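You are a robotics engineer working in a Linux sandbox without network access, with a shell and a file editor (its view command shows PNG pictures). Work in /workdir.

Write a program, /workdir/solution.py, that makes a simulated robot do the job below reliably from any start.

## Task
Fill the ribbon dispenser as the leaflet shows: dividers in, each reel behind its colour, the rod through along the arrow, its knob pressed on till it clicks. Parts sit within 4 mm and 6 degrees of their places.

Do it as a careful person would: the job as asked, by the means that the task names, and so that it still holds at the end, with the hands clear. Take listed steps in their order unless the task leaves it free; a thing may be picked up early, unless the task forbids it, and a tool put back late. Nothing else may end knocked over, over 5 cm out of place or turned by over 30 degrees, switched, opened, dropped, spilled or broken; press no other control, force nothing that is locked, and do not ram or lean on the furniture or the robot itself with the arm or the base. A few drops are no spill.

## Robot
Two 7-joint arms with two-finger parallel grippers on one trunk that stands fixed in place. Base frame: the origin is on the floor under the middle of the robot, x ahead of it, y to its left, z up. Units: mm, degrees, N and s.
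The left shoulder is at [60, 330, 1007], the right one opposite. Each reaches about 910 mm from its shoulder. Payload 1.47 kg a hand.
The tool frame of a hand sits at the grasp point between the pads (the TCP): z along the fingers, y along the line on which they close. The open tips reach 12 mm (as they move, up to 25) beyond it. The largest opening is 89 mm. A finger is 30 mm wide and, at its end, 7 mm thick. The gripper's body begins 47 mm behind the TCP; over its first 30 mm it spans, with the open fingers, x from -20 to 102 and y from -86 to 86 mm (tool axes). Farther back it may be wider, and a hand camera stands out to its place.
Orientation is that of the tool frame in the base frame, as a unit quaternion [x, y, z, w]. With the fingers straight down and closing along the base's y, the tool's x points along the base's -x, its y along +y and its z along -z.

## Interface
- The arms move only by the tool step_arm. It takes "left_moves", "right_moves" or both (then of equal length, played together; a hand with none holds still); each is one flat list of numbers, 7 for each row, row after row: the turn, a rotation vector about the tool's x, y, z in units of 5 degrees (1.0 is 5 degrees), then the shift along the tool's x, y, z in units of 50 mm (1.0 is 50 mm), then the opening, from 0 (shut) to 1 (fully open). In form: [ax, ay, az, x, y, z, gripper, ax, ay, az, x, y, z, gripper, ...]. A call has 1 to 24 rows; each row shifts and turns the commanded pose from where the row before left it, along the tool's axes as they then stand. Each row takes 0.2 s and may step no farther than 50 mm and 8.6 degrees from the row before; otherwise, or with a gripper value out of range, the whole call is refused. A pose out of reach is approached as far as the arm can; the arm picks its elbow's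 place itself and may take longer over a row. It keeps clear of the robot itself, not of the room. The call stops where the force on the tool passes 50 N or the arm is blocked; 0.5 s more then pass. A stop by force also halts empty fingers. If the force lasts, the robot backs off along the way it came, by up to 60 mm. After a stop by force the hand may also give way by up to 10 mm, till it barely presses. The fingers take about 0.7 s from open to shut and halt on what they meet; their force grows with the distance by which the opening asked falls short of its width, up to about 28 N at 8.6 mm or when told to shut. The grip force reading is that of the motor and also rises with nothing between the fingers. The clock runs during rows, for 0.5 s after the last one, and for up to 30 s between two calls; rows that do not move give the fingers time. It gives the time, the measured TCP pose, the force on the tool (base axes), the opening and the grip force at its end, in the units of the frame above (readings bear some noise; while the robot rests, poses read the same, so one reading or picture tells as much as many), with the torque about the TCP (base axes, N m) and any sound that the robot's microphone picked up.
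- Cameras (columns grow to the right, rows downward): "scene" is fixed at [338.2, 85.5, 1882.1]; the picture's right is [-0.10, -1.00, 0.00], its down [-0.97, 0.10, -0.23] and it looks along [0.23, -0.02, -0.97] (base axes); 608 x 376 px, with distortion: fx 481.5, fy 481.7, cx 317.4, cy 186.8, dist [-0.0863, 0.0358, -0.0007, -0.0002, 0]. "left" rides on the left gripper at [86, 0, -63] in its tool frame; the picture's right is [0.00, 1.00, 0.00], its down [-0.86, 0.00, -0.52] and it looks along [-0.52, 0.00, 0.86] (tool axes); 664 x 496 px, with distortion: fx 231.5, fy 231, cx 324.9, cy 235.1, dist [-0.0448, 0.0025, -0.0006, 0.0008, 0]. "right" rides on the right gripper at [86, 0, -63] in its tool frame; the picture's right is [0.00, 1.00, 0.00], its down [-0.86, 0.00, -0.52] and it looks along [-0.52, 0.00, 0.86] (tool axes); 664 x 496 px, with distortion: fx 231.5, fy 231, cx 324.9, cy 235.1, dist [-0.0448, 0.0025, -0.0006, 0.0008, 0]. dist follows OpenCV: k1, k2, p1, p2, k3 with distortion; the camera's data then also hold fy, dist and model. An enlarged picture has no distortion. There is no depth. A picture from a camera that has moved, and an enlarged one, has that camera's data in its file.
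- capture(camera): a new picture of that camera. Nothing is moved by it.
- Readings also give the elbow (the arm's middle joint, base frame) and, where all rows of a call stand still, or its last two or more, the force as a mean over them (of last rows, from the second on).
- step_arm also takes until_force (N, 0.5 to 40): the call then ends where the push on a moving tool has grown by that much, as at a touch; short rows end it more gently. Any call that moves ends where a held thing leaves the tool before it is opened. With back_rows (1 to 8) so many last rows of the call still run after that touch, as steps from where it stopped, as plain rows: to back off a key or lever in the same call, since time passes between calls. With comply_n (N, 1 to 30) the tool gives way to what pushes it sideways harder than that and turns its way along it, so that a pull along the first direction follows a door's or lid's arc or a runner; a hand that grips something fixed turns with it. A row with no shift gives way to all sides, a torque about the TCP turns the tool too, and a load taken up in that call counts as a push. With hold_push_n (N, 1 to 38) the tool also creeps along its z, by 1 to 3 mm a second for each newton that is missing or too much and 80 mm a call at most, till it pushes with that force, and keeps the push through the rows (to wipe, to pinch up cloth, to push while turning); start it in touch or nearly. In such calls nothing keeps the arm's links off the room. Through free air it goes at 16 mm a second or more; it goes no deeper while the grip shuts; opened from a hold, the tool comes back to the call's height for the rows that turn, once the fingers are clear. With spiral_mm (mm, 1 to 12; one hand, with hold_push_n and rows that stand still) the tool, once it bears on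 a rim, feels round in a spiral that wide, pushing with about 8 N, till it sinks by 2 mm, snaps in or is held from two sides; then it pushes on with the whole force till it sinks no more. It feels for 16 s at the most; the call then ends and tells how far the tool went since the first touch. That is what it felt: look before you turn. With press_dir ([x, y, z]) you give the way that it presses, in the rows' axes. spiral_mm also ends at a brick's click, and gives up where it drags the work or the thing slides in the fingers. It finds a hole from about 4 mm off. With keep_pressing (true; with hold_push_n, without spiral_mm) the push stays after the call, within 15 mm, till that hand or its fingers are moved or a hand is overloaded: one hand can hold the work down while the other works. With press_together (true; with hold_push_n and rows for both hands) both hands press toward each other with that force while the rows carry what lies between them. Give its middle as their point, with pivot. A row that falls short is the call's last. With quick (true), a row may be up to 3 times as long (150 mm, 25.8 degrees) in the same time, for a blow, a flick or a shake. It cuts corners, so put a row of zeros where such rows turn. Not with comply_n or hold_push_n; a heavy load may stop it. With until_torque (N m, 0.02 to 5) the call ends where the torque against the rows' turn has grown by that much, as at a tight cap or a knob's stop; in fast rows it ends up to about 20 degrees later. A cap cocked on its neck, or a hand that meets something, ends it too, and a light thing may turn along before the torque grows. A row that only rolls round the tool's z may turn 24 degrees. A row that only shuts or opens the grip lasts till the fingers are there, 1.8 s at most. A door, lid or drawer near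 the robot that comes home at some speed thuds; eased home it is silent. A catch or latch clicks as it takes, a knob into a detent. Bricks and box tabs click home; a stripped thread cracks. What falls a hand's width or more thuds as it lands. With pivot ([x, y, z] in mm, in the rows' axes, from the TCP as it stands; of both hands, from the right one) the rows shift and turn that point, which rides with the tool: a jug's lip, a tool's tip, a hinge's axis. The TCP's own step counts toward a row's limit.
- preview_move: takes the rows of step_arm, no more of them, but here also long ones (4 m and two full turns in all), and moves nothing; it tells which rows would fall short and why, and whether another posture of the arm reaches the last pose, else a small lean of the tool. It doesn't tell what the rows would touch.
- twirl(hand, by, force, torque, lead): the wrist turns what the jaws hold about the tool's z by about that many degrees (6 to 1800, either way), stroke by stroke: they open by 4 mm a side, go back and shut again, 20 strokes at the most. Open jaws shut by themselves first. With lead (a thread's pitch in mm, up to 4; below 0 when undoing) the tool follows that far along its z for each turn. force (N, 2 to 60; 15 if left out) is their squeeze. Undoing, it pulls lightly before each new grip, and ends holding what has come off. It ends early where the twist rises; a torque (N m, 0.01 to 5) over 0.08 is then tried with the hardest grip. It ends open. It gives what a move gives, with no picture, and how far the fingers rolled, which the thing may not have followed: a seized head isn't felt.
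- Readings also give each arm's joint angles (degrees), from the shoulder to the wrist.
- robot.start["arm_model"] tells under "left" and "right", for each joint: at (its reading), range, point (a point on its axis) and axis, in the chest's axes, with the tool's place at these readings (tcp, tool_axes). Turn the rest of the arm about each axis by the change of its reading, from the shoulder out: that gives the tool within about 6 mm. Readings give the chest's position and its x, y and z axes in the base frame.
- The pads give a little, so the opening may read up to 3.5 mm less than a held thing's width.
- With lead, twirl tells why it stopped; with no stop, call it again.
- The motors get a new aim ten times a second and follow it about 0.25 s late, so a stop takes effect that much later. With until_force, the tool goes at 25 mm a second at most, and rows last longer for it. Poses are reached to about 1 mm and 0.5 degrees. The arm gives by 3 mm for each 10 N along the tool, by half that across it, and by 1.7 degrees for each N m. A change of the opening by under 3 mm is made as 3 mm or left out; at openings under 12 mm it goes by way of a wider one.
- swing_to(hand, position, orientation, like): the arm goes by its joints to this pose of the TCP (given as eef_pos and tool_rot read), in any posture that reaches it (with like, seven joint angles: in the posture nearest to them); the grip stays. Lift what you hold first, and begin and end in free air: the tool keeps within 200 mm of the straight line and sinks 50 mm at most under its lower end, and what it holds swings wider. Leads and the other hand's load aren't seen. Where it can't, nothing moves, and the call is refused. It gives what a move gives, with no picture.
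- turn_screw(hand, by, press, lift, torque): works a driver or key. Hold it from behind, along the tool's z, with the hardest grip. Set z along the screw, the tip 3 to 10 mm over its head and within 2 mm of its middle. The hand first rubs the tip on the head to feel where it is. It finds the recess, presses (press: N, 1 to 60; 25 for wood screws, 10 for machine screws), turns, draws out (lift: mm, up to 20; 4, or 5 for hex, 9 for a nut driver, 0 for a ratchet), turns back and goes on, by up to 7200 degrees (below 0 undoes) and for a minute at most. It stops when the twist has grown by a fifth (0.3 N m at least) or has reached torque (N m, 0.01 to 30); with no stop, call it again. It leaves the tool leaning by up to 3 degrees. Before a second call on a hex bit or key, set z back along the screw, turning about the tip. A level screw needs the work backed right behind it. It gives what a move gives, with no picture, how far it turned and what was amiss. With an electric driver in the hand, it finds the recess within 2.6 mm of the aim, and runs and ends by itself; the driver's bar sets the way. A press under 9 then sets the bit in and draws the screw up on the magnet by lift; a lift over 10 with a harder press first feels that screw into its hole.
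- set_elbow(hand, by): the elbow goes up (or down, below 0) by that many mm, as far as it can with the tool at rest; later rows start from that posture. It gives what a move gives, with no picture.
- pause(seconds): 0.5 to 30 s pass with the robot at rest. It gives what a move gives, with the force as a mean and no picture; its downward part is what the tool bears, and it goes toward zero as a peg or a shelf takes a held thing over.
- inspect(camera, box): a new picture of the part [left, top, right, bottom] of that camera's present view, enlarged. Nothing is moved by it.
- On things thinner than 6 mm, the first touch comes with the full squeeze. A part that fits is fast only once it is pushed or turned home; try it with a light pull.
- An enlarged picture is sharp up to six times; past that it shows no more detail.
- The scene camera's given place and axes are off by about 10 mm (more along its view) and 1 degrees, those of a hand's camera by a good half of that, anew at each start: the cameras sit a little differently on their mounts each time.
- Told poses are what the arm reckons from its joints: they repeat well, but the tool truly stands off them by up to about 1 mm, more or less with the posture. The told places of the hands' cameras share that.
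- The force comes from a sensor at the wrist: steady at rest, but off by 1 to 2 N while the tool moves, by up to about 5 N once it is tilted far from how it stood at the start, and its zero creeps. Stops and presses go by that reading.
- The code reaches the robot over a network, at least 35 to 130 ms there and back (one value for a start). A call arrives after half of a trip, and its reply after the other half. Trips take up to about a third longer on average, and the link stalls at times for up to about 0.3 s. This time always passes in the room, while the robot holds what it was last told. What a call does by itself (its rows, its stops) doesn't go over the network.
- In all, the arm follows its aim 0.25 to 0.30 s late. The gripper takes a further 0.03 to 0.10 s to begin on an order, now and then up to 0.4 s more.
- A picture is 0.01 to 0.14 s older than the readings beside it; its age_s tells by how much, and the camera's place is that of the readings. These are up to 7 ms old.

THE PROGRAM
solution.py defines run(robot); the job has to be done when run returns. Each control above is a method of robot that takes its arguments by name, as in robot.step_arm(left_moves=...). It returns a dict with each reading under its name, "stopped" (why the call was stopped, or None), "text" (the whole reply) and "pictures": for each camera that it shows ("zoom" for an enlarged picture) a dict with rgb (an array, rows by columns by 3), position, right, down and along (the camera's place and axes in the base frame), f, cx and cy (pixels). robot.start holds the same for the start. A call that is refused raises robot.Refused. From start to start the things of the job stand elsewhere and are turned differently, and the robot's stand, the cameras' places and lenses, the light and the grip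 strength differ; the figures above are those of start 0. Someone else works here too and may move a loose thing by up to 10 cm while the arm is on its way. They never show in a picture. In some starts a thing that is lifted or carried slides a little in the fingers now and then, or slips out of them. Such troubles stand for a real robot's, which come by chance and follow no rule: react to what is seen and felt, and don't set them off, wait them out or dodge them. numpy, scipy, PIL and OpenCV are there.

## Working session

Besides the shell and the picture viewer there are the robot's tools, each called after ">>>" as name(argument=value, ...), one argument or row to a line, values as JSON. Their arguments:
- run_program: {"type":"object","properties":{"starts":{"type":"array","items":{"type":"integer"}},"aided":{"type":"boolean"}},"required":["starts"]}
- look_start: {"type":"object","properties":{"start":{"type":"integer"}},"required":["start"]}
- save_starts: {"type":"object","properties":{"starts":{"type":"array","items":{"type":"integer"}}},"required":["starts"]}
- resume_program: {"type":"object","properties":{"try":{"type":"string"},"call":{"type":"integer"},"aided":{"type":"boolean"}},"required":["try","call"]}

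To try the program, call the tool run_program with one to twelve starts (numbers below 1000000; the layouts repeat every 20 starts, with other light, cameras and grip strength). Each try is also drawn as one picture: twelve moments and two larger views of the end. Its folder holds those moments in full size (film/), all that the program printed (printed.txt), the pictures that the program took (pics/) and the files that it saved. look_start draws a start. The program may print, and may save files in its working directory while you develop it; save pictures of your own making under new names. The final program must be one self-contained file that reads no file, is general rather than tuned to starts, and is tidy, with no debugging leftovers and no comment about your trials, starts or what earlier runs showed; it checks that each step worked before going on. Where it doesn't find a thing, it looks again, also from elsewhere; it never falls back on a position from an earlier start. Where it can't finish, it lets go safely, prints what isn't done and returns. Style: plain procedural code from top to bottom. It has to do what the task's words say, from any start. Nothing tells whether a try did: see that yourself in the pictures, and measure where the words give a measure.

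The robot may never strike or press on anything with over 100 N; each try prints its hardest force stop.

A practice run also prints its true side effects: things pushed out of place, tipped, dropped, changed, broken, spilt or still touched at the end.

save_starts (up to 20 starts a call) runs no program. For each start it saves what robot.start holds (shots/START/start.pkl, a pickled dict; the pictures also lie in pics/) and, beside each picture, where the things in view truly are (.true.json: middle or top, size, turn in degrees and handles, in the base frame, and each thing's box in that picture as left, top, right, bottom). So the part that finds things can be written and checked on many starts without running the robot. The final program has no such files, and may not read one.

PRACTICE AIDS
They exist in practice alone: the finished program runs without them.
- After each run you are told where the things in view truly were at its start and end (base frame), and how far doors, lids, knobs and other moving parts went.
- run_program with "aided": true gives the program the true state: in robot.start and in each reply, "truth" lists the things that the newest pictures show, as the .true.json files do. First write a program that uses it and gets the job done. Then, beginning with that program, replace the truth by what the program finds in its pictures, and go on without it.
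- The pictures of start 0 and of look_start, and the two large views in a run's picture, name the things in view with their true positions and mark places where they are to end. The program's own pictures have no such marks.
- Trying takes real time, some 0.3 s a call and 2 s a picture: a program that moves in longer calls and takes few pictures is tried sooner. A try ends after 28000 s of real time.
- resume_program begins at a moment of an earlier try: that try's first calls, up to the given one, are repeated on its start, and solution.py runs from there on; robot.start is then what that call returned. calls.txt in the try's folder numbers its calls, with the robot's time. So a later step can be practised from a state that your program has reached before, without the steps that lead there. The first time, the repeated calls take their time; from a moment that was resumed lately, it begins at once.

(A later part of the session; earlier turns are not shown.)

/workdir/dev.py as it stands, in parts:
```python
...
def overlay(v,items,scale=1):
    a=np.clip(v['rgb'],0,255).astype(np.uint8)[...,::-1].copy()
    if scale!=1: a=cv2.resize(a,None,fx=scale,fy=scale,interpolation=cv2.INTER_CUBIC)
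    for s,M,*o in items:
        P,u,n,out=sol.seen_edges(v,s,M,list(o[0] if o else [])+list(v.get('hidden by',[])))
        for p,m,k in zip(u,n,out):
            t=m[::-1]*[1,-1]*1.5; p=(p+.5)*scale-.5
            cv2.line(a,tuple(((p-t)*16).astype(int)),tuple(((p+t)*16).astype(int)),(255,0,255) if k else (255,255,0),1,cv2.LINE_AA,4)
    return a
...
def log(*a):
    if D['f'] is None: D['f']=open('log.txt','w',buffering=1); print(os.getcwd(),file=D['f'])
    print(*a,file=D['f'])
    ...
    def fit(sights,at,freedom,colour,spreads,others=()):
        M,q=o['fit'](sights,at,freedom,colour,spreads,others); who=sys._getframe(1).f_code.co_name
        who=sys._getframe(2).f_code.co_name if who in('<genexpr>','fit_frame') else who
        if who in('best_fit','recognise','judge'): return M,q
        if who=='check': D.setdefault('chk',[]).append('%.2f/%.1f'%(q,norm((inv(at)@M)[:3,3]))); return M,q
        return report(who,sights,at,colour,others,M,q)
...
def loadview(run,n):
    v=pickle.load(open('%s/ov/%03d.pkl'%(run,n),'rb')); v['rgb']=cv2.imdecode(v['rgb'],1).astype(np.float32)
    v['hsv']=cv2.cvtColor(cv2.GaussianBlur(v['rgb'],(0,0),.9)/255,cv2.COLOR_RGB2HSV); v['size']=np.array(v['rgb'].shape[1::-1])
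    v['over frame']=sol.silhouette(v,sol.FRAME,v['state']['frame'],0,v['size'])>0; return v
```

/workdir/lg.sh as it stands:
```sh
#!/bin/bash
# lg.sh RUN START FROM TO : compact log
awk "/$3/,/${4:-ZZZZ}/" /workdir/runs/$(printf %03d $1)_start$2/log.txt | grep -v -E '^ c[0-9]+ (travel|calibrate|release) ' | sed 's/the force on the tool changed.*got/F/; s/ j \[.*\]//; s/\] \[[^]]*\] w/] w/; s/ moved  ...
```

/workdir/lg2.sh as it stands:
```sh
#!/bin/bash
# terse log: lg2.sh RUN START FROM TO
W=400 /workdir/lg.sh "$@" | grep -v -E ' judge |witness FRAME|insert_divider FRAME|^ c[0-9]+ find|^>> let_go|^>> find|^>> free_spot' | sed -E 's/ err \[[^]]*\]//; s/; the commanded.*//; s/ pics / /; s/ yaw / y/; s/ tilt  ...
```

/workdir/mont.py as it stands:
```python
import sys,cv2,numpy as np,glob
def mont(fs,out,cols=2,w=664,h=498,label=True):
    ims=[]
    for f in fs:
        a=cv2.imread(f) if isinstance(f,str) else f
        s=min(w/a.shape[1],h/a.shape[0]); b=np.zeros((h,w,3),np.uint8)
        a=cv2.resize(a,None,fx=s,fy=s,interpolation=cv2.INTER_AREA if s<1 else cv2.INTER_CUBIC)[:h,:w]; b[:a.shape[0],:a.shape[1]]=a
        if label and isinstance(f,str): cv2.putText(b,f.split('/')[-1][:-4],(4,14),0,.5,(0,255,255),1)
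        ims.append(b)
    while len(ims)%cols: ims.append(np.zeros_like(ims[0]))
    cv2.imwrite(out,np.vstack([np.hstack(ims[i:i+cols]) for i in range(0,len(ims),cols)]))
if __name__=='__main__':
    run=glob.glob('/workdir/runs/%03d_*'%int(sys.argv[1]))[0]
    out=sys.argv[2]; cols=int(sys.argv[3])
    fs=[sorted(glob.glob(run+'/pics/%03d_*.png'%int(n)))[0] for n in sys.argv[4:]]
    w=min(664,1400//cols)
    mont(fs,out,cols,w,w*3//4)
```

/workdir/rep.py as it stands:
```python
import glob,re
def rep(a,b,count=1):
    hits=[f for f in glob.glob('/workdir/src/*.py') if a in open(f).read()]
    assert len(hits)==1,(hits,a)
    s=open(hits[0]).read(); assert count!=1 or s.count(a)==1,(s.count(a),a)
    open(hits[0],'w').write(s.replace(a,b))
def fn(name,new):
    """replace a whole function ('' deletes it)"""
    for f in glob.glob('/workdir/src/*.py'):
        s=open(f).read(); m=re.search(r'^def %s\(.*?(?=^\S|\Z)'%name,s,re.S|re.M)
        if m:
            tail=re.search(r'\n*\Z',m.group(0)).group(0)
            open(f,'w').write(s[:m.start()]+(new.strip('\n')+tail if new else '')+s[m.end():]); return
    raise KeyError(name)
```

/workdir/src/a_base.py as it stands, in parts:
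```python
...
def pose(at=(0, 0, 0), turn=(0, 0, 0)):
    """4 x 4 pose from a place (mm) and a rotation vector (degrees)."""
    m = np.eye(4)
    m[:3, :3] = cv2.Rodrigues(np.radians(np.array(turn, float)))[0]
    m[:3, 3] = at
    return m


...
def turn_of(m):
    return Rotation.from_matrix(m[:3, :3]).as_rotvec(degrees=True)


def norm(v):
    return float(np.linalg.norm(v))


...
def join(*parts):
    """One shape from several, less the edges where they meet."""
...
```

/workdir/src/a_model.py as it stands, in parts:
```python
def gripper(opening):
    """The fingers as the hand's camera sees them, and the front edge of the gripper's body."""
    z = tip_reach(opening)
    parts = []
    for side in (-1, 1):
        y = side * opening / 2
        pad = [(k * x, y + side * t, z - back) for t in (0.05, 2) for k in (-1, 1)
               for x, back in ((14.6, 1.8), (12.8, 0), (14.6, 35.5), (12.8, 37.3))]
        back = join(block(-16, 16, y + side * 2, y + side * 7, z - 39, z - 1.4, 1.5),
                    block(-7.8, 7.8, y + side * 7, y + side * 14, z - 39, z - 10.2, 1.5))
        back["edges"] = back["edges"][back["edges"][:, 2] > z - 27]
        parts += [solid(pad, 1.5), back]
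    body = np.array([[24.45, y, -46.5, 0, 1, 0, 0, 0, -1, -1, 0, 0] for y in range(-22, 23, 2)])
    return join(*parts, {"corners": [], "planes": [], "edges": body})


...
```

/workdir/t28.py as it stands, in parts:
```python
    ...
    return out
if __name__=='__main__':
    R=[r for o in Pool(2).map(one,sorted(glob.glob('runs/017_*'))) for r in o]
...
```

>>> run_program(
  starts=[1,3,0,10,5,8,16,19],
  aided=true,
)

```text
start 1: the program ran to its end; ended at 520 s after 309 calls; force stops 0; side effects: none; picture: runs/021_start1/film.png
truly, at the start (base frame, mm): dispenser frame middle [464.0, 3.0, 768.0], turned -168.0 degrees; ribbon divider middle [537.0, 326.0, 768.0], turned -90.0 degrees; ribbon divider middle [537.0, 278.0, 768.0], turned -90.0 degrees; ribbon divider middle [537.0, 230.0, 768.0], turned -90.0 degrees; ribbon divider middle [537.0, 182.0, 768.0], turned -90.0 degrees; ribbon divider middle [537.0, 134.0, 768.0], turned -90.0 degrees; blue satin reel middle [507.0, -342.0, 771.0], turned 178.0 degrees; yellow satin reel middle [394.0, -413.0, 771.0], turned 178.0 degrees; red satin reel middle [399.0, -263.0, 771.0], turned 178.0 degrees; green satin reel middle [509.0, -267.0, 771.0], turned 178.0 degrees; purple satin reel middle [504.0, -417.0, 771.0], turned 178.0 degrees; orange satin reel middle [397.0, -338.0, 771.0], turned 178.0 degrees; ribbon rod middle [444.0, 230.0, 763.0], turned 0.0 degrees; rod end knob middle [385.0, 190.0, 762.0], turned -82.0 degrees; pink parts tray middle [485.0, 230.0, 752.0], turned -90.0 degrees; white reel tray middle [467.0, -341.0, 746.0], turned -92.0 degrees
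truly, at the end (base frame, mm): dispenser frame middle [495.0, -67.0, 768.0], turned -90.0 degrees; ribbon divider middle [495.0, -29.0, 773.0], turned -90.0 degrees; ribbon divider middle [495.0, 9.0, 773.0], turned -90.0 degrees; ribbon divider middle [495.0, -105.0, 773.0], turned 90.0 degrees; ribbon divider middle [495.0, -143.0, 773.0], turned -90.0 degrees; ribbon divider middle [495.0, -67.0, 773.0], turned -90.0 degrees; blue satin reel middle [507.0, -342.0, 771.0], turned 178.0 degrees; yellow satin reel middle [394.0, -413.0, 771.0], turned 178.0 degrees; red satin reel middle [399.0, -263.0, 771.0], turned 178.0 degrees; green satin reel middle [509.0, -267.0, 771.0], turned 178.0 degrees; purple satin reel middle [504.0, -417.0, 771.0], turned 178.0 degrees; orange satin reel middle [397.0, -338.0, 771.0], turned 178.0 degrees; ribbon rod middle [444.0, 231.0, 763.0], turned 0.0 degrees; rod end knob middle [385.0, 191.0, 762.0], turned -85.0 degrees; pink parts tray middle [485.0, 231.0, 752.0], turned -90.0 degrees; white reel tray middle [467.0, -341.0, 746.0], turned -92.0 degrees
(injected drop: divider)
(injected drop: divider)
Trouble: the divider 2 slipped out.
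(dev stop)

start 3: the program ran to its end; ended at 506 s after 299 calls; force stops 0; side effects: none; picture: runs/021_start3/film.png
truly, at the start (base frame, mm): dispenser frame middle [538.0, -88.0, 768.0], turned 14.0 degrees; ribbon divider middle [637.0, 276.0, 768.0], turned -90.0 degrees; ribbon divider middle [637.0, 228.0, 768.0], turned -90.0 degrees; ribbon divider middle [637.0, 180.0, 768.0], turned -90.0 degrees; ribbon divider middle [637.0, 132.0, 768.0], turned -90.0 degrees; ribbon divider middle [637.0, 84.0, 768.0], turned -90.0 degrees; blue satin reel middle [620.0, -410.0, 771.0], turned -180.0 degrees; yellow satin reel middle [510.0, -485.0, 771.0], turned -180.0 degrees; red satin reel middle [510.0, -335.0, 771.0], turned -180.0 degrees; green satin reel middle [620.0, -335.0, 771.0], turned -180.0 degrees; purple satin reel middle [620.0, -485.0, 771.0], turned -180.0 degrees; orange satin reel middle [510.0, -410.0, 771.0], turned -180.0 degrees; ribbon rod middle [544.0, 180.0, 763.0], turned 0.0 degrees; rod end knob middle [485.0, 140.0, 762.0], turned -82.0 degrees; pink parts tray middle [585.0, 180.0, 752.0], turned -90.0 degrees; white reel tray middle [580.0, -410.0, 746.0], turned -90.0 degrees
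truly, at the end (base frame, mm): dispenser frame middle [489.0, -127.0, 768.0], turned -90.0 degrees; ribbon divider middle [489.0, -88.0, 773.0], turned -90.0 degrees; ribbon divider middle [489.0, -51.0, 773.0], turned -90.0 degrees; ribbon divider middle [489.0, -126.0, 773.0], turned -90.0 degrees; ribbon divider middle [489.0, -203.0, 773.0], turned -90.0 degrees; ribbon divider middle [490.0, -165.0, 773.0], turned -90.0 degrees; blue satin reel middle [620.0, -410.0, 771.0], turned -180.0 degrees; yellow satin reel middle [510.0, -485.0, 771.0], turned -180.0 degrees; red satin reel middle [510.0, -335.0, 771.0], turned -180.0 degrees; green satin reel middle [620.0, -335.0, 771.0], turned -180.0 degrees; purple satin reel middle [620.0, -485.0, 771.0], turned -180.0 degrees; orange satin reel middle [510.0, -410.0, 771.0], turned -180.0 degrees; ribbon rod middle [544.0, 180.0, 763.0], turned 0.0 degrees; rod end knob middle [485.0, 140.0, 762.0], turned -85.0 degrees; pink parts tray middle [585.0, 180.0, 752.0], turned -90.0 degrees; white reel tray middle [580.0, -410.0, 746.0], turned -90.0 degrees
(injected drop: divider)
Trouble: the divider 1 slipped out.
(injected drop: divider)
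Trouble: the divider 1 slipped out.
(dev stop)

start 0: the program ran to its end; ended at 441 s after 266 calls; force stops 0; side effects: none; picture: runs/021_start0/film.png
truly, at the start (base frame, mm): dispenser frame middle [581.0, -10.0, 768.0], turned 153.0 degrees; ribbon divider middle [687.0, 426.0, 768.0], turned -90.0 degrees; ribbon divider middle [687.0, 378.0, 768.0], turned -90.0 degrees; ribbon divider middle [687.0, 330.0, 768.0], turned -90.0 degrees; ribbon divider middle [687.0, 282.0, 768.0], turned -90.0 degrees; ribbon divider middle [687.0, 234.0, 768.0], turned -90.0 degrees; blue satin reel middle [670.0, -260.0, 771.0], turned -180.0 degrees; yellow satin reel middle [560.0, -335.0, 771.0], turned -180.0 degrees; red satin reel middle [560.0, -185.0, 771.0], turned -180.0 degrees; green satin reel middle [670.0, -185.0, 771.0], turned -180.0 degrees; purple satin reel middle [670.0, -335.0, 771.0], turned -180.0 degrees; orange satin reel middle [560.0, -260.0, 771.0], turned -180.0 degrees; ribbon rod middle [594.0, 330.0, 763.0], turned 0.0 degrees; rod end knob middle [535.0, 290.0, 762.0], turned -82.0 degrees
truly, at the end (base frame, mm): dispenser frame middle [539.0, 26.0, 768.0], turned -91.0 degrees; ribbon divider middle [539.0, 102.0, 773.0], turned -91.0 degrees; ribbon divider middle [539.0, 26.0, 773.0], turned -91.0 degrees; ribbon divider middle [539.0, 64.0, 773.0], turned -91.0 degrees; ribbon divider middle [538.0, -50.0, 773.0], turned -91.0 degrees; ribbon divider middle [539.0, -12.0, 773.0], turned -91.0 degrees; blue satin reel middle [670.0, -260.0, 771.0], turned -180.0 degrees; yellow satin reel middle [560.0, -335.0, 771.0], turned -180.0 degrees; red satin reel middle [560.0, -185.0, 771.0],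 turned -180.0 degrees; green satin reel middle [670.0, -185.0, 771.0], turned -180.0 degrees; purple satin reel middle [670.0, -335.0, 771.0], turned -180.0 degrees; orange satin reel middle [560.0, -260.0, 771.0], turned -180.0 degrees; ribbon rod middle [594.0, 330.0, 763.0], turned 0.0 degrees; rod end knob middle [535.0, 290.0, 762.0], turned -85.0 degrees; pink parts tray middle [635.0, 330.0, 752.0], turned -90.0 degrees; white reel tray middle [630.0, -260.0, 746.0], turned -90.0 degrees
(injected drop: divider)
Trouble: the divider 5 slipped out.
(dev stop)

start 10: the program ran to its end; ended at 628 s after 348 calls; force stops 0; side effects: none; picture: runs/021_start10/film.png
truly, at the start (base frame, mm): dispenser frame middle [467.0, 32.0, 768.0], turned 102.0 degrees; ribbon divider middle [585.0, 430.0, 768.0], turned -91.0 degrees; ribbon divider middle [584.0, 382.0, 768.0], turned -91.0 degrees; ribbon divider middle [583.0, 334.0, 768.0], turned -91.0 degrees; ribbon divider middle [582.0, 286.0, 768.0], turned -91.0 degrees; ribbon divider middle [582.0, 238.0, 768.0], turned -91.0 degrees; blue satin reel middle [589.0, -254.0, 771.0], turned 180.0 degrees; yellow satin reel middle [479.0, -329.0, 771.0], turned 180.0 degrees; red satin reel middle [479.0, -179.0, 771.0], turned 180.0 degrees; green satin reel middle [589.0, -179.0, 771.0], turned 180.0 degrees; purple satin reel middle [589.0, -329.0, 771.0], turned 180.0 degrees; orange satin reel middle [479.0, -254.0, 771.0], turned 180.0 degrees; ribbon rod middle [490.0, 335.0, 763.0], turned -1.0 degrees; rod end knob middle [431.0, 296.0, 762.0], turned -83.0 degrees; white reel tray middle [549.0, -254.0, 746.0], turned -90.0 degrees; pink parts tray middle [531.0,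 334.0, 752.0], turned -91.0 degrees
truly, at the end (base frame, mm): dispenser frame middle [542.0, 30.0, 768.0], turned -90.0 degrees; ribbon divider middle [543.0, 31.0, 773.0], turned -90.0 degrees; ribbon divider middle [542.0, 68.0, 773.0], turned -90.0 degrees; ribbon divider middle [542.0, -8.0, 773.0], turned -90.0 degrees; ribbon divider middle [543.0, -45.0, 773.0], turned -90.0 degrees; ribbon divider middle [542.0, 106.0, 773.0], turned 90.0 degrees; blue satin reel middle [589.0, -254.0, 771.0], turned 180.0 degrees; yellow satin reel middle [479.0, -329.0, 771.0], turned 180.0 degrees; red satin reel middle [479.0, -179.0, 771.0], turned 180.0 degrees; green satin reel middle [589.0, -179.0, 771.0], turned 180.0 degrees; purple satin reel middle [589.0, -329.0, 771.0], turned 180.0 degrees; orange satin reel middle [479.0, -254.0, 771.0], turned 180.0 degrees; ribbon rod middle [490.0, 335.0, 763.0], turned -1.0 degrees; rod end knob middle [431.0, 296.0, 762.0], turned -86.0 degrees; pink parts tray middle [531.0, 334.0, 752.0], turned -91.0 degrees; ribbon dispenser leaflet middle [817.0, 48.0, 873.0], turned -90.0 degrees
(injected drop: divider)
Trouble: the divider 1 slipped out.
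(injected drop: divider)
Trouble: the divider 2 slipped out.
(dev stop)

start 5: the program ran to its end; ended at 1656 s after 986 calls; force stops 0; side effects: none; picture: runs/021_start5/film.png
truly, at the start (base frame, mm): dispenser frame middle [461.0, -109.0, 768.0], turned -173.0 degrees; ribbon divider middle [537.0, 276.0, 768.0], turned -90.0 degrees; ribbon divider middle [537.0, 228.0, 768.0], turned -90.0 degrees; ribbon divider middle [537.0, 180.0, 768.0], turned -90.0 degrees; ribbon divider middle [537.0, 132.0, 768.0], turned -90.0 degrees; ribbon divider middle [537.0, 84.0, 768.0], turned -90.0 degrees; blue satin reel middle [510.0, -401.0, 771.0], turned 176.0 degrees; yellow satin reel middle [395.0, -468.0, 771.0], turned 176.0 degrees; red satin reel middle [405.0, -318.0, 771.0], turned 176.0 degrees; green satin reel middle [515.0, -326.0, 771.0], turned 176.0 degrees; purple satin reel middle [505.0, -475.0, 771.0], turned 176.0 degrees; orange satin reel middle [400.0, -393.0, 771.0], turned 176.0 degrees; ribbon rod middle [444.0, 180.0, 763.0], turned 0.0 degrees; rod end knob middle [385.0, 140.0, 762.0], turned -82.0 degrees; pink parts tray middle [485.0, 180.0, 752.0], turned -90.0 degrees; ribbon dispenser leaflet middle [763.0, -103.0, 873.0], turned -87.0 degrees
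truly, at the end (base frame, mm): dispenser frame middle [493.0, -117.0, 768.0], turned -90.0 degrees; ribbon divider middle [537.0, 276.0, 768.0], turned -90.0 degrees; ribbon divider middle [537.0, 228.0, 768.0], turned -90.0 degrees; ribbon divider middle [537.0, 180.0, 768.0], turned -90.0 degrees; ribbon divider middle [537.0, 132.0, 768.0], turned -90.0 degrees; ribbon divider middle [537.0, 84.0, 768.0], turned -90.0 degrees; blue satin reel middle [510.0, -401.0, 771.0], turned 176.0 degrees; yellow satin reel middle [395.0, -468.0, 771.0], turned 176.0 degrees; red satin reel middle [405.0, -318.0, 771.0], turned 176.0 degrees; green satin reel middle [515.0, -326.0, 771.0], turned 176.0 degrees; purple satin reel middle [505.0, -475.0, 771.0], turned 176.0 degrees; orange satin reel middle [400.0, -393.0, 771.0], turned 176.0 degrees; ribbon rod middle [444.0, 180.0, 763.0], turned 0.0 degrees; rod end knob middle [385.0, 140.0, 762.0], turned -82.0 degrees; white reel tray middle [470.0, -398.0, 746.0], turned -94.0 degrees; pink parts tray middle [485.0, 180.0, 752.0], turned -90.0 degrees
Trouble: the frame is not where it was.
Trouble: the frame is not to be found.
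Trouble: the frame is not where it was.
Trouble: the frame is not to be found.
Trouble: the frame is not where it was.
Trouble: the frame is not where it was.
Trouble: the frame is not where it was.
Trouble: the frame is not to be found.
Trouble: the frame is not where it was.
Trouble: the frame is not to be found.
Trouble: the frame is not where it was.
Trouble: the fingers did not shut on the frame.
Trouble: the frame is not where it was.
Trouble: the frame is not to be found.
Trouble: the frame is not where it was.
Trouble: the frame is not to be found.
Stopped: too many troubles. Not done: divider 1, divider 2, divider 3, divider 4, divider 5, blue reel, yellow reel, red reel, green reel, purple reel, orange reel, rod, knob.

start 8: the program ran to its end; ended at 419 s after 261 calls; force stops 0; side effects: none; picture: runs/021_start8/film.png
truly, at the start (base frame, mm): dispenser frame middle [574.0, -89.0, 768.0], turned -10.0 degrees; ribbon divider middle [687.0, 326.0, 768.0], turned -90.0 degrees; ribbon divider middle [687.0, 278.0, 768.0], turned -90.0 degrees; ribbon divider middle [687.0, 230.0, 768.0], turned -90.0 degrees; ribbon divider middle [687.0, 182.0, 768.0], turned -90.0 degrees; ribbon divider middle [687.0, 134.0, 768.0], turned -90.0 degrees; blue satin reel middle [674.0, -339.0, 771.0], turned -180.0 degrees; yellow satin reel middle [564.0, -414.0, 771.0], turned -180.0 degrees; red satin reel middle [564.0, -264.0, 771.0], turned -180.0 degrees; green satin reel middle [674.0, -264.0, 771.0], turned -180.0 degrees; purple satin reel middle [674.0, -414.0, 771.0], turned -180.0 degrees; orange satin reel middle [564.0, -339.0, 771.0], turned -180.0 degrees; ribbon rod middle [594.0, 230.0, 763.0], turned 0.0 degrees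; rod end knob middle [535.0, 190.0, 762.0], turned -82.0 degrees; white reel tray middle [634.0, -339.0, 746.0], turned -90.0 degrees; pink parts tray middle [635.0, 230.0, 752.0], turned -90.0 degrees
truly, at the end (base frame, mm): dispenser frame middle [539.0, -65.0, 768.0], turned -90.0 degrees; ribbon divider middle [539.0, -27.0, 773.0], turned -90.0 degrees; ribbon divider middle [538.0, 11.0, 773.0], turned -90.0 degrees; ribbon divider middle [539.0, -65.0, 773.0], turned -90.0 degrees; ribbon divider middle [539.0, -141.0, 773.0], turned 90.0 degrees; ribbon divider middle [538.0, -103.0, 773.0], turned -90.0 degrees; blue satin reel middle [674.0, -339.0, 771.0], turned -180.0 degrees; yellow satin reel middle [564.0, -414.0, 771.0], turned -180.0 degrees; red satin reel middle [564.0, -264.0, 771.0], turned -180.0 degrees; green satin reel middle [674.0, -264.0, 771.0], turned -180.0 degrees; purple satin reel middle [674.0, -414.0, 771.0], turned -180.0 degrees; orange satin reel middle [564.0, -339.0, 771.0], turned -180.0 degrees; ribbon rod middle [594.0, 229.0, 763.0], turned 0.0 degrees; rod end knob middle [535.0, 190.0, 762.0], turned -85.0 degrees; pink parts tray middle [635.0, 229.0, 752.0], turned -90.0 degrees; white reel tray middle [634.0, -339.0, 746.0], turned -90.0 degrees
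(injected drop: divider)
Trouble: the divider 1 slipped out.
(dev stop)

start 16: the program ran to its end; ended at 417 s after 254 calls; force stops 0; side effects: none; picture: runs/021_start16/film.png
truly, at the start (base frame, mm): dispenser frame middle [691.0, -50.0, 768.0], turned 150.0 degrees; ribbon divider middle [737.0, 326.0, 768.0], turned -90.0 degrees; ribbon divider middle [737.0, 278.0, 768.0], turned -90.0 degrees; ribbon divider middle [737.0, 230.0, 768.0], turned -90.0 degrees; ribbon divider middle [737.0, 182.0, 768.0], turned -90.0 degrees; ribbon divider middle [737.0, 134.0, 768.0], turned -90.0 degrees; blue satin reel middle [706.0, -353.0, 771.0], turned -180.0 degrees; yellow satin reel middle [597.0, -429.0, 771.0], turned -180.0 degrees; red satin reel middle [596.0, -279.0, 771.0], turned -180.0 degrees; green satin reel middle [706.0, -278.0, 771.0], turned -180.0 degrees; purple satin reel middle [707.0, -428.0, 771.0], turned -180.0 degrees; orange satin reel middle [596.0, -354.0, 771.0], turned -180.0 degrees; ribbon rod middle [644.0, 230.0, 763.0], turned 0.0 degrees; rod end knob middle [585.0, 190.0, 762.0], turned -82.0 degrees; white reel tray middle [666.0, -353.0, 746.0], turned -90.0 degrees
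truly, at the end (base frame, mm): dispenser frame middle [589.0, -69.0, 768.0], turned -90.0 degrees; ribbon divider middle [590.0, -69.0, 773.0], turned -90.0 degrees; ribbon divider middle [589.0, -30.0, 773.0], turned -90.0 degrees; ribbon divider middle [590.0, 7.0, 773.0], turned -90.0 degrees; ribbon divider middle [589.0, -144.0, 773.0], turned -90.0 degrees; ribbon divider middle [590.0, -107.0, 773.0], turned -90.0 degrees; blue satin reel middle [706.0, -353.0, 771.0], turned -180.0 degrees; yellow satin reel middle [597.0, -429.0, 771.0], turned -180.0 degrees; red satin reel middle [596.0, -279.0, 771.0], turned -180.0 degrees; green satin reel middle [706.0, -278.0, 771.0], turned -180.0 degrees; purple satin reel middle [707.0, -428.0, 771.0], turned -180.0 degrees; orange satin reel middle [596.0, -354.0, 771.0], turned -180.0 degrees; ribbon rod middle [644.0, 230.0, 763.0], turned 0.0 degrees; rod end knob middle [585.0, 190.0, 762.0], turned -85.0 degrees; pink parts tray middle [685.0, 230.0, 752.0], turned -90.0 degrees; white reel tray middle [666.0, -353.0, 746.0], turned -90.0 degrees
(dev stop)

start 19: the program ran to its end; ended at 686 s after 392 calls; force stops 0; side effects: none; picture: runs/021_start19/film.png
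truly, at the start (base frame, mm): dispenser frame middle [518.0, 16.0, 768.0], turned 34.0 degrees; ribbon divider middle [587.0, 426.0, 768.0], turned -90.0 degrees; ribbon divider middle [587.0, 378.0, 768.0], turned -90.0 degrees; ribbon divider middle [587.0, 330.0, 768.0], turned -90.0 degrees; ribbon divider middle [587.0, 282.0, 768.0], turned -90.0 degrees; ribbon divider middle [587.0, 234.0, 768.0], turned -90.0 degrees; blue satin reel middle [570.0, -260.0, 771.0], turned -180.0 degrees; yellow satin reel middle [460.0, -335.0, 771.0], turned -180.0 degrees; red satin reel middle [460.0, -185.0, 771.0], turned 180.0 degrees; green satin reel middle [570.0, -185.0, 771.0], turned 180.0 degrees; purple satin reel middle [570.0, -335.0, 771.0], turned -180.0 degrees; orange satin reel middle [460.0, -260.0, 771.0], turned 180.0 degrees; ribbon rod middle [494.0, 330.0, 763.0], turned 0.0 degrees; rod end knob middle [435.0, 290.0, 762.0], turned -82.0 degrees; white reel tray middle [530.0, -260.0, 746.0], turned -90.0 degrees; pink parts tray middle [535.0, 330.0, 752.0], turned -90.0 degrees
truly, at the end (base frame, mm): dispenser frame middle [551.0, 2.0, 768.0], turned -91.0 degrees; ribbon divider middle [552.0, 78.0, 773.0], turned -91.0 degrees; ribbon divider middle [550.0, -36.0, 773.0], turned 89.0 degrees; ribbon divider middle [552.0, 40.0, 773.0], turned -91.0 degrees; ribbon divider middle [551.0, 2.0, 773.0], turned -91.0 degrees; ribbon divider middle [549.0, -74.0, 773.0], turned -91.0 degrees; blue satin reel middle [570.0, -260.0, 771.0], turned -180.0 degrees; yellow satin reel middle [460.0, -335.0, 771.0], turned -180.0 degrees; red satin reel middle [460.0, -185.0, 771.0], turned 180.0 degrees; green satin reel middle [570.0, -185.0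, 771.0], turned 180.0 degrees; purple satin reel middle [570.0, -335.0, 771.0], turned -180.0 degrees; orange satin reel middle [460.0, -260.0, 771.0], turned 180.0 degrees; ribbon rod middle [494.0, 329.0, 763.0], turned 0.0 degrees; rod end knob middle [435.0, 289.0, 762.0], turned -86.0 degrees; pink parts tray middle [535.0, 329.0, 752.0], turned -90.0 degrees; ribbon dispenser leaflet middle [827.0, 96.0, 873.0], turned -78.0 degrees
(injected drop: divider)
Trouble: the divider 2 slipped out.
(injected drop: divider)
Trouble: the divider 2 slipped out.
Trouble: the fingers did not shut on the divider 2.
Trouble: the divider 4 slipped out.
Trouble: the divider 4 slipped out.
(dev stop)
```

```bash
cd /workdir; W=190 ./lg2.sh 21 5 '>> survey' | head -70
```

```text
>> survey
<< [('front', 289), ('back', 680), ('wall', 540)]
 fit5 recognise ROD [42] q0.99 [459.9 298.3 763.2|-0 -0.5 -89.9] vs [16.1 -0.2 1.3] y0 t90
 fit6 recognise ROD [42, 44] q0.55 [454.1 298.5 767.4|-0 0 -89.8] vs [10.4 -0. 4.4] y0 t90
 fit7 recognise ROD [51] q1.00 [458.4 298.2 764.8|-0 -0.6 -89.8] vs [14.8 -0.3 3. ] y0 t90
 fit8 recognise ROD [51, 53] q0.58 [458.5 296.9 767.5|-0 0.9 -89.8] vs [14.8 -1.5 2.5] y0 t90
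 fit9 recognise ROD [60] q0.92 [459.1 297.3 764.9|-0 -0.3 -89.9] vs [15.3 -1.2 2.5] y0 t90
 fit10 recognise ROD [60, 62] q0.35 [458.8 295.3 759.1|0 -0.7 -91.1] vs [12.5 -3.2 -2.5] y0 t90
 fit11 recognise ROD [70] q0.95 [443.4 299.9 763|-0 0.6 -90] vs [-0.7 1.4 -1.2] y0 t90
 fit12 recognise ROD [70, 72] q0.97 [443.4 299.3 763.5|-0 0.3 -90] vs [-0.6 0.8 -0.2] y0 t90
<< find [443.4 299.3 763.5|-0 0.3 -90]
 fit13 recognise FRAME [78] q1.05 [476.7 -109.3 779.2|-0.5 -1.6 5.8] vs [15.9 -0.3 3.2] y-173 t0
 TRUE 80 yellow t-shirt [651, -679, 780] None None new
 fit14 recognise FRAME [78, 80] q0.77 [475.1 -108.2 781.5|-0.1 -3.3 6.8] vs [14.5 0.8 5.5] y-173 t0
<< find [475.1 -108.2 781.5|-0.1 -3.3 6.8]
>> workplace
<< workplace [493.4 -118 776|0 0 -90]
>> read_label
 fit15 locate_frame FRAME [84] q0.54 [464.9 -117.7 783|0.1 -0 -173.2] vs [ 3.9 -8.7 7. ] y-173 t0
<< read_label (['blue', 'yellow', 'red', 'green', 'purple', 'orange'], np.float32(1))
>> move_frame
 c91 move_frame r: [ 460.2 -108.2 819.5] h7 w 88.9 F [-0.3, 0.1, -0.2] 
 c92 move_frame r: [ 460.4 -108.7 769.8] h7 w 88.9 F [0, 0.1, -0.1] 
 c93 move_frame r: [ 460.5 -108.8 770. ] h6 w 73.8 F [0, 0.1, -0.2] 
 c94 move_frame r: [ 493.4 -118.2 786.2] h90 w 73.8 F [-0.1, 0, -2.1] 
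 ! call 95 stopped in row 6 (right hand): F []
 c95 move_frame r: [ 493.6 -118.6 769.9] h90 w 73.8 F [-0.1, 0.1, -2.2] STOP
 TRUE 103 dispenser frame [493, -118, 768] -90 0 was [ 461. -109. 768.]
 fit17 locate_frame FRAME [103] q0.49 [491.8 -127.6 776.8|-0 -0 -90.4] vs [-1.2 -9.6 0.8] y-90 t0
PRINT Trouble: the frame is not where it was.
 fit18 recognise FRAME [109] q0.73 [492.8 -117.3 777.1|0 -0 90] vs [-0.2 0.7 1.1] y-90 t0
 fit19 recognise FRAME [109, 111] q0.60 [493 -138.6 777.6|0.5 -0.1 90] vs [ -0.1 -20.6 1.6] y-90 t0
 fit20 recognise FRAME [115] q0.63 [493.1 -118.4 785.2|-0 0.1 89.9] vs [ 0.1 -0.4 9.2] y-90 t0
 fit21 recognise FRAME [115, 117] q0.00 [492.9 -117 776|-0.1 0.1 89.9] vs [-0.1 1. -0. ] y-90 t0
 fit22 recognise FRAME [121] q0.50 [266.6 -331.8 784.8|0.3 -0 90] vs [-226.4 -213.8 8.8] y-90 t0
 fit23 recognise FRAME [121, 123] q0.47 [264.3 -344.2 779.7|-0.1 -0.1 90.1] vs [-228.7 -226.2 3.7] y-90 t0
 fit24 recognise FRAME [130] q0.00 [493.5 -117.6 776.7|0.1 0.1 89.9] vs [0.5 0.4 0.7] y-90 t0
 fit25 recognise FRAME [131] q0.72 [494.1 -117.2 787.4|-0.2 0 90] vs [ 1.1 0.8 11.4] y-90 t0
 fit26 recognise FRAME [131, 133] q0.00 [493.4 -117.4 775.8|-0.1 -0.3 89.9] vs [ 0.4 0.6 -0.2] y-90 t0
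 fit27 recognise FRAME [137] q0.38 [488.8 66.4 785.3|0 -0 -0.1] vs [ -4.2 184.4 9.3] y-90 t0
 fit28 recognise FRAME [138] q0.54 [390.2 -351.7 791.5|0.4 -0.4 86.1] vs [-102.8 -233.7 15.5] y-90 t0
 fit29 recognise FRAME [138, 140] q0.33 [388.7 -380.8 791.3|1.1 -0.5 86.3] vs [-104.5 -262.7 15.3] y-90 t0
 fit30 recognise FRAME [149] q0.97 [508.7 -117.8 782.8|-0.7 -0.1 90] vs [15.8 0.2 6.8] y-90 t0
 fit31 recognise FRAME [149, 151] q0.46 [505.1 -117.8 782.7|-1.8 -0 91.8] vs [12.4 0.2 6.7] y-90 t0
 fit32 recognise FRAME [155] q0.54 [594.4 184.6 785.3|-0 0 90.1] vs [101.4 302.6 9.3] y-90 t0
 fit33 recognise FRAME [155, 157] q0.33 [499.5 289.4 779.5|-0.1 0.1 0.6] vs [ 6.5 407.4 3.5] y-90 t0
 fit34 recognise FRAME [166] q0.00 [493.6 -118.1 776.8|0.1 -0 89.9] vs [ 0.6 -0.1 0.8] y-90 t0
 fit35 recognise FRAME [167] q0.00 [493.6 -118.1 776.8|0.1 -0 89.9] vs [ 0.6 -0.1 0.8] y-90 t0
 fit36 recognise FRAME [168] q0.66 [263.8 -434.6 777.5|-0.4 0.1 90.1] vs [-229.2 -316.6 1.5] y-90 t0
 fit37 recognise FRAME [168, 170] q0.28 [473.9 -493 785.5|-0.6 -0.1 175.9] vs [ -19.1 -374.9 9.5] y-90 t0
 fit38 recognise FRAME [179] q0.49 [495.9 84.3 787.6|0.1 0.1 177.8] vs [ 2.9 202.2 11.6] y-90 t0
 fit39 recognise FRAME [179, 181] q0.33 [497 82.9 785.4|0.5 0.3 177.9] vs [ 4.1 200.8 9.4] y-90 t0
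 fit40 recognise FRAME [189] q0.48 [384.8 -402.9 782.1|0.1 0.1 86.2] vs [-108.2 -284.9 6.1] y-90 t0
 fit41 recognise FRAME [189, 191] q0.49 [386 -365.2 778.8|0.3 -0.4 86.1] vs [-107. -247.2 2.8] y-90 t0
 fit42 recognise FRAME [195] q0.32 [653.1 -670.9 785.8|0 -0.1 89] vs [ 160.1 -552.9 9.8] y-90 t0
 fit43 recognise FRAME [196] q0.14 [553.9 -885 786.1|-0 -0 18.9] vs [ 60.9 -767. 10.1] y-90 t0
 fit44 recognise FRAME [197] q0.16 [554 -885.5 785.5|0.1 -0.1 18.9] vs [ 61. -767.5 9.5] y-90 t0
 fit45 recognise FRAME [201] q0.53 [590.4 209.9 794.3|-0.3 1.1 89.6] vs [ 97.4 327.7 18.3] y-90 t0
 fit46 recognise FRAME [201, 203] q0.39 [590.1 209.9 794.6|-0.6 1 89.5] vs [ 97.1 327.8 18.6] y-90 t0
 fit47 recognise FRAME [211] q0.40 [468.8 -325.6 784.3|0.2 -0.1 176.2] vs [ -24.2 -207.6 8.3] y-90 t0
 fit48 recognise FRAME [212] q0.48 [385.7 -436.3 789.6|0.3 0.3 86.3] vs [-107.4 -318.3 13.6] y-90 t0
 fit49 recognise FRAME [212, 214] q0.43 [387.5 -404.6 788.5|0.5 0.2 86.3] vs [-105.6 -286.6 12.5] y-90 t0
 fit50 recognise FRAME [218] q0.25 [645.5 -671.9 785|0 -0 90] vs [ 152.5 -553.9 9. ] y-90 t0
 fit51 recognise FRAME [219] q0.14 [613 -904.5 786.2|0 0 19.2] vs [ 120. -786.5 10.2] y-90 t0
PRINT Trouble: the frame is not to be found.
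 fit52 locate_frame FRAME [224] q0.48 [492.1 -127.9 776.6|-0 0 -90.5] vs [-0.9 -9.9 0.6] y-90 t0
PRINT Trouble: the frame is not where it was.
 fit53 recognise FRAME [230] q0.00 [492.5 -117.6 776.3|0.1 -0.3 89.9] vs [-0.5 0.5 0.3] y-90 t0
 fit54 recognise FRAME [231] q0.50 [267.5 -317.2 787|0.2 0 89.9] vs [-225.5 -199.2 11. ] y-90 t0
 fit55 recognise FRAME [231, 233] q0.47 [263.4 -267.1 778.4|-0.8 -0.2 89.6] vs [-229.5 -149.1 2.4] y-90 t0
```

```bash
cd /workdir; grep -n "fit[1-4] \|PRINT" runs/021_start5/log.txt | head -8 | cut -c1-220; grep -n "fit[1-4] " runs/015_start5/log.txt | head -8 | cut -c1-220;  ls runs/021_start5/ov/f00[1-5]* runs/021_start5/ov/f01[57]*; python - <<'E'
from mont import mont
import glob
f=sorted(glob.glob('/workdir/runs/021_start5/ov/f00[24]_*'))
mont(f+glob.glob('/workdir/runs/021_start5/ov/f017_*')+glob.glob('/workdir/runs/021_start5/ov/f015_*'),'/workdir/my/a.jpg',4,450,340)
E
```

```text
24: fit1 calibrate shape pics [7] q0.57 [0.5 2.2 7.3|0.0 -0.0 -0.0] moved [0.52 2.16 7.26|0.00 -0.00 -0.00] 
25: fit2 calibrate shape pics [7, 9, 11, 13] q0.80 [0.6 2.5 4.8|0.3 -3.5 0.7] moved [0.05 0.33 -2.50|0.35 -3.46 0.69] 
33: fit3 calibrate shape pics [20] q0.79 [-2.2 -4.6 1.6|-0.0 -0.0 0.0] moved [-2.19 -4.65 1.63|-0.00 -0.00 0.00] 
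34: fit4 calibrate shape pics [20, 22, 24, 26] q0.92 [-2.3 -4.6 1.6|-0.0 0.3 0.1] moved [-0.07 0.06 -0.03|-0.03 0.30 0.06] 
98:PRINT Trouble: the frame is not where it was.
174:PRINT Trouble: the frame is not to be found.
179:PRINT Trouble: the frame is not where it was.
250:PRINT Trouble: the frame is not to be found.
23: fit1 calibrate shape pics [6] q0.82 [0.5 2.2 4.3|-0.0 0.0 0.0] moved [0.53 2.18 4.33|-0.00 0.00 0.00] 
24: fit2 calibrate shape pics [6, 8, 10, 12] q0.82 [0.6 2.5 4.2|0.4 0.1 0.6] moved [0.02 0.30 -0.17|0.40 0.09 0.62] 
32: fit3 calibrate shape pics [18] q0.79 [-2.2 -4.6 1.6|-0.0 0.0 0.0] moved [-2.22 -4.64 1.65|-0.00 0.00 0.00] 
33: fit4 calibrate shape pics [18, 20, 22, 24] q0.91 [-2.3 -4.6 1.6|-0.0 0.3 0.0] moved [-0.06 0.05 -0.04|-0.05 0.31 0.05] 
runs/021_start5/ov/f001_007.jpg
runs/021_start5/ov/f002_007.jpg
runs/021_start5/ov/f002_009.jpg
runs/021_start5/ov/f002_011.jpg
runs/021_start5/ov/f002_013.jpg
runs/021_start5/ov/f003_020.jpg
runs/021_start5/ov/f004_020.jpg
runs/021_start5/ov/f004_022.jpg
runs/021_start5/ov/f004_024.jpg
runs/021_start5/ov/f004_026.jpg
runs/021_start5/ov/f005_042.jpg
runs/021_start5/ov/f015_084.jpg
runs/021_start5/ov/f017_103.jpg
```

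View /workdir/my/a.jpg

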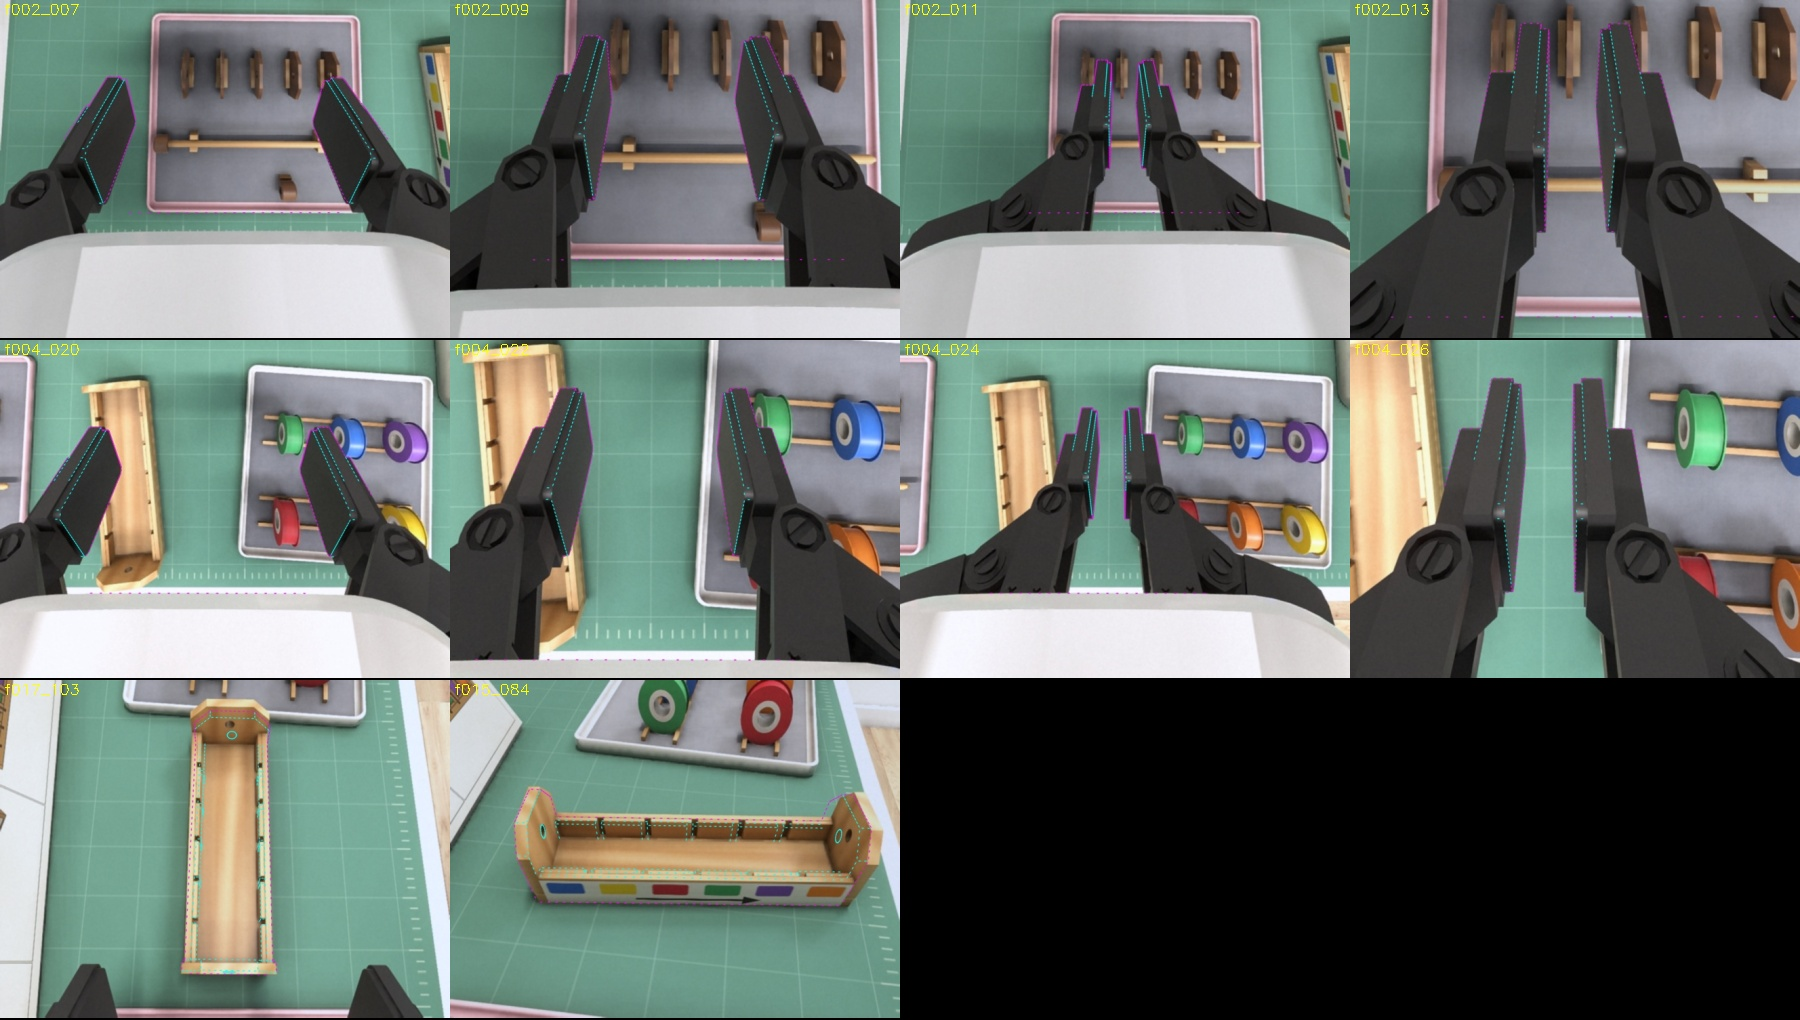

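```bash
cd /workdir; cp -r src src_021; python - <<'E'
from rep import *
rep('''    body = np.array([[24.45, y, -46.5, 0, 1, 0, 0, 0, -1, -1, 0, 0] for y in range(-22, 23, 2)])
    return join(*parts, {"corners": [], "planes": [], "edges": body})''','''    body = np.array([[24.45, y, -46.5, 0, 1, 0, 0, 0, -1, -1, 0, 0] for y in np.arange(-22, 22.1, 0.8)])
    return join(*parts, {"corners": [], "planes": [], "edges": body[abs(body[:, 1]) > opening / 4 + 7]})''')
rep('''"""The fingers as the hand's camera sees them, and the front edge of the gripper's body."""''','''"""The fingers as the hand's camera sees them, and the edge of the gripper's body where their links lie behind."""''')
E
cat > t36.py <<'E'
# calibration offline
from dev import *
import re,multiprocessing as mp
cv2.setNumThreads(1)
def cases():
    out=[]
    for f in sorted(glob.glob('runs/01[4-8]_*/log.txt')+glob.glob('runs/02*/log.txt')):
        for m in re.finditer(r'calibrate shape pics \[(\d+), (\d+), (\d+), (\d+)\] q(\S+) \[(.*?)\]',open(f).read()):
            out.append((f[:-8],[int(m.group(k)) for k in(1,2,3,4)],m.group(6)))
    return out
def load(run,n):
    v=pickle.load(open('%s/ov/%03d.pkl'%(run,n),'rb')); raw=cv2.imdecode(v['rgb'],1).astype(np.float32); v['rgb']=raw
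    v['hsv']=cv2.cvtColor(cv2.GaussianBlur(raw,(0,0),.9)/255,cv2.COLOR_RGB2HSV); v['size']=np.array(raw.shape[1::-1]); return v
def solve(sights,start):
    at,_=fit(sights[:3],start,(6,6,6,0,0,0),'black',(8,6,4,3,2))
    return fit(sights,at,(4,4,4,.7,.7,.7),'black',(3,2,1.2,1.2,.6,.4,.3,.2,.2,.2))
def one(c):
    run,ns,old=c; V=[load(run,n) for n in ns]; S=[({**v,'camera':MOUNT,'hidden by':[]},gripper(v['w'])) for v in V]
    at,q=solve(S,np.eye(4)); o=np.array(old.replace('|',' ').split(),float)
    r=np.random.default_rng(1); worst=0; 
    for k in range(6):
        d=r.normal(0,1,3); a2,q2=solve(S,pose(at[:3,3]+d/norm(d)*12)); worst=max(worst,norm((a2-at)[:3,3])+norm(turn_of(inv(a2)@at)))
    return run[5:],V[0]['hand'][0],q,np.r_[at[:3,3],turn_of(at)],np.r_[at[:3,3],turn_of(at)]-o,worst
if __name__=='__main__':
    R=mp.Pool(8).map(one,cases()); A=np.array([r[3] for r in R]); Dd=np.array([r[4] for r in R])
    print(len(R),'sd',A.std(0),'max',abs(A).max(0),'max turn',np.linalg.norm(A[:,3:],axis=1).max()); print('diff med',np.median(Dd,0),'mad',np.median(abs(Dd-np.median(Dd,0)),0),'q',np.percentile([r[2] for r in R],[0,5,50]))
    for r in R:
        if abs(r[4]).max()>.3 or r[5]>.3 or r[2]<.72: print(r[0],r[1],'q%.2f'%r[2],r[3],r[4],'%.2f'%r[5])
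E
nproc; time python t36.py
```

```text
2
118 sd [4.28 2.75 5.31 0.27 0.41 0.32] max [13.53  6.93 12.39  0.66  1.06  0.68] max turn 1.122973226463088
diff med [-0.    0.   -0.   -0.   -0.   -0.01] mad [0.03 0.03 0.02 0.02 0.02 0.02] q [0.62 0.81 0.92]
015_start15 l q0.67 [-1.61 -3.39 -1.6  -0.29  0.12  0.44] [-0.01  0.01 -0.    0.01  0.02  0.04] 0.00
015_start15 l q0.62 [-1.56 -3.37 -1.64 -0.31  0.08  0.42] [ 0.04  0.03 -0.04 -0.01 -0.02  0.02] 0.01
021_start5 l q0.89 [0.55 2.47 4.16 0.38 0.08 0.61] [-0.05 -0.03 -0.64  0.08  3.58 -0.09] 0.00
real	1m13.824s
user	2m24.429s
sys	0m1.630s
```

```bash
cd /workdir; grep -n "calibrate shape\|PRINT" runs/01[56]_start15/log.txt | cut -c1-150 | head -20; python - <<'E'
from mont import mont
import glob
f=sorted(glob.glob('/workdir/runs/016_start15/ov/f002_*'))+sorted(glob.glob('/workdir/runs/015_start15/ov/f002_*'))
mont(f,'/workdir/my/a.jpg',4,450,340)
E
```

```text
runs/015_start15/log.txt:23: fit1 calibrate shape pics [6] q0.82 [-1.4 -3.5 -1.8|-0.0 0.0 0.0] moved [-1.44 -3.54 -1.82|-0.00 0.00 0.00] 
runs/015_start15/log.txt:24: fit2 calibrate shape pics [6, 8, 10, 12] q0.63 [-1.6 -3.4 -1.6|-0.3 0.1 0.4] moved [-0.17 0.15 0.22|-0.28 0.12 0.44] 
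runs/015_start15/log.txt:30: fit3 calibrate shape pics [16] q0.93 [-1.4 -3.6 -1.7|-0.0 0.0 0.0] moved [-1.43 -3.57 -1.70|-0.00 0.00 0.00] 
runs/015_start15/log.txt:31: fit4 calibrate shape pics [16, 18, 20, 22] q0.63 [-1.6 -3.4 -1.6|-0.3 0.1 0.4] moved [-0.13 0.20 0.06|-0.31 0.05 0.42] 
runs/015_start15/log.txt:37: fit5 calibrate shape pics [26] q0.67 [-1.4 -3.5 -1.5|-0.0 -0.0 0.0] moved [-1.38 -3.53 -1.54|-0.00 -0.00 0.00] 
runs/015_start15/log.txt:38: fit6 calibrate shape pics [26, 28, 30, 32] q0.69 [-1.7 -3.4 -1.5|-0.3 0.3 0.5] moved [-0.34 0.14 0.07|-0.29 0.27 0.47] 
runs/015_start15/log.txt:46: fit7 calibrate shape pics [38] q0.85 [1.2 3.1 -4.3|-0.0 -0.0 0.0] moved [1.17 3.11 -4.26|-0.00 -0.00 0.00] 
runs/015_start15/log.txt:47: fit8 calibrate shape pics [38, 40, 42, 44] q0.87 [1.2 3.0 -4.5|-0.5 -0.2 -0.1] moved [0.08 -0.09 -0.24|-0.50 -0.21 -0.14]
runs/015_start15/log.txt:75:PRINT Trouble: the frame is not where it was.
runs/015_start15/log.txt:105:PRINT Trouble: the frame is not where it was.
runs/015_start15/log.txt:134:PRINT Trouble: the frame is not where it was.
runs/015_start15/log.txt:161:PRINT Trouble: the frame is not where it was.
runs/015_start15/log.txt:190:PRINT Trouble: the frame is not where it was.
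runs/015_start15/log.txt:217:PRINT Trouble: the frame is not where it was.
runs/015_start15/log.txt:222:PRINT Stopped: too many troubles. Not done: everything.
runs/016_start15/log.txt:23: fit1 calibrate shape pics [7] q0.82 [-1.5 -3.6 -1.8|-0.0 0.0 0.0] moved [-1.50 -3.57 -1.80|-0.00 0.00 0.00] 
runs/016_start15/log.txt:24: fit2 calibrate shape pics [7, 9, 11, 13] q0.75 [-1.6 -3.4 -1.6|-0.3 0.1 0.4] moved [-0.12 0.17 0.21|-0.28 0.14 0.43] 
runs/016_start15/log.txt:32: fit3 calibrate shape pics [20] q0.84 [1.2 3.1 -4.3|-0.0 -0.0 0.0] moved [1.17 3.10 -4.25|-0.00 -0.00 0.00] 
runs/016_start15/log.txt:33: fit4 calibrate shape pics [20, 22, 24, 26] q0.89 [1.1 3.0 -4.4|-0.5 -0.0 -0.1] moved [-0.05 -0.08 -0.12|-0.49 -0.05 -0.09
runs/016_start15/log.txt:493:PRINT Trouble: the rod is not where it was.
```

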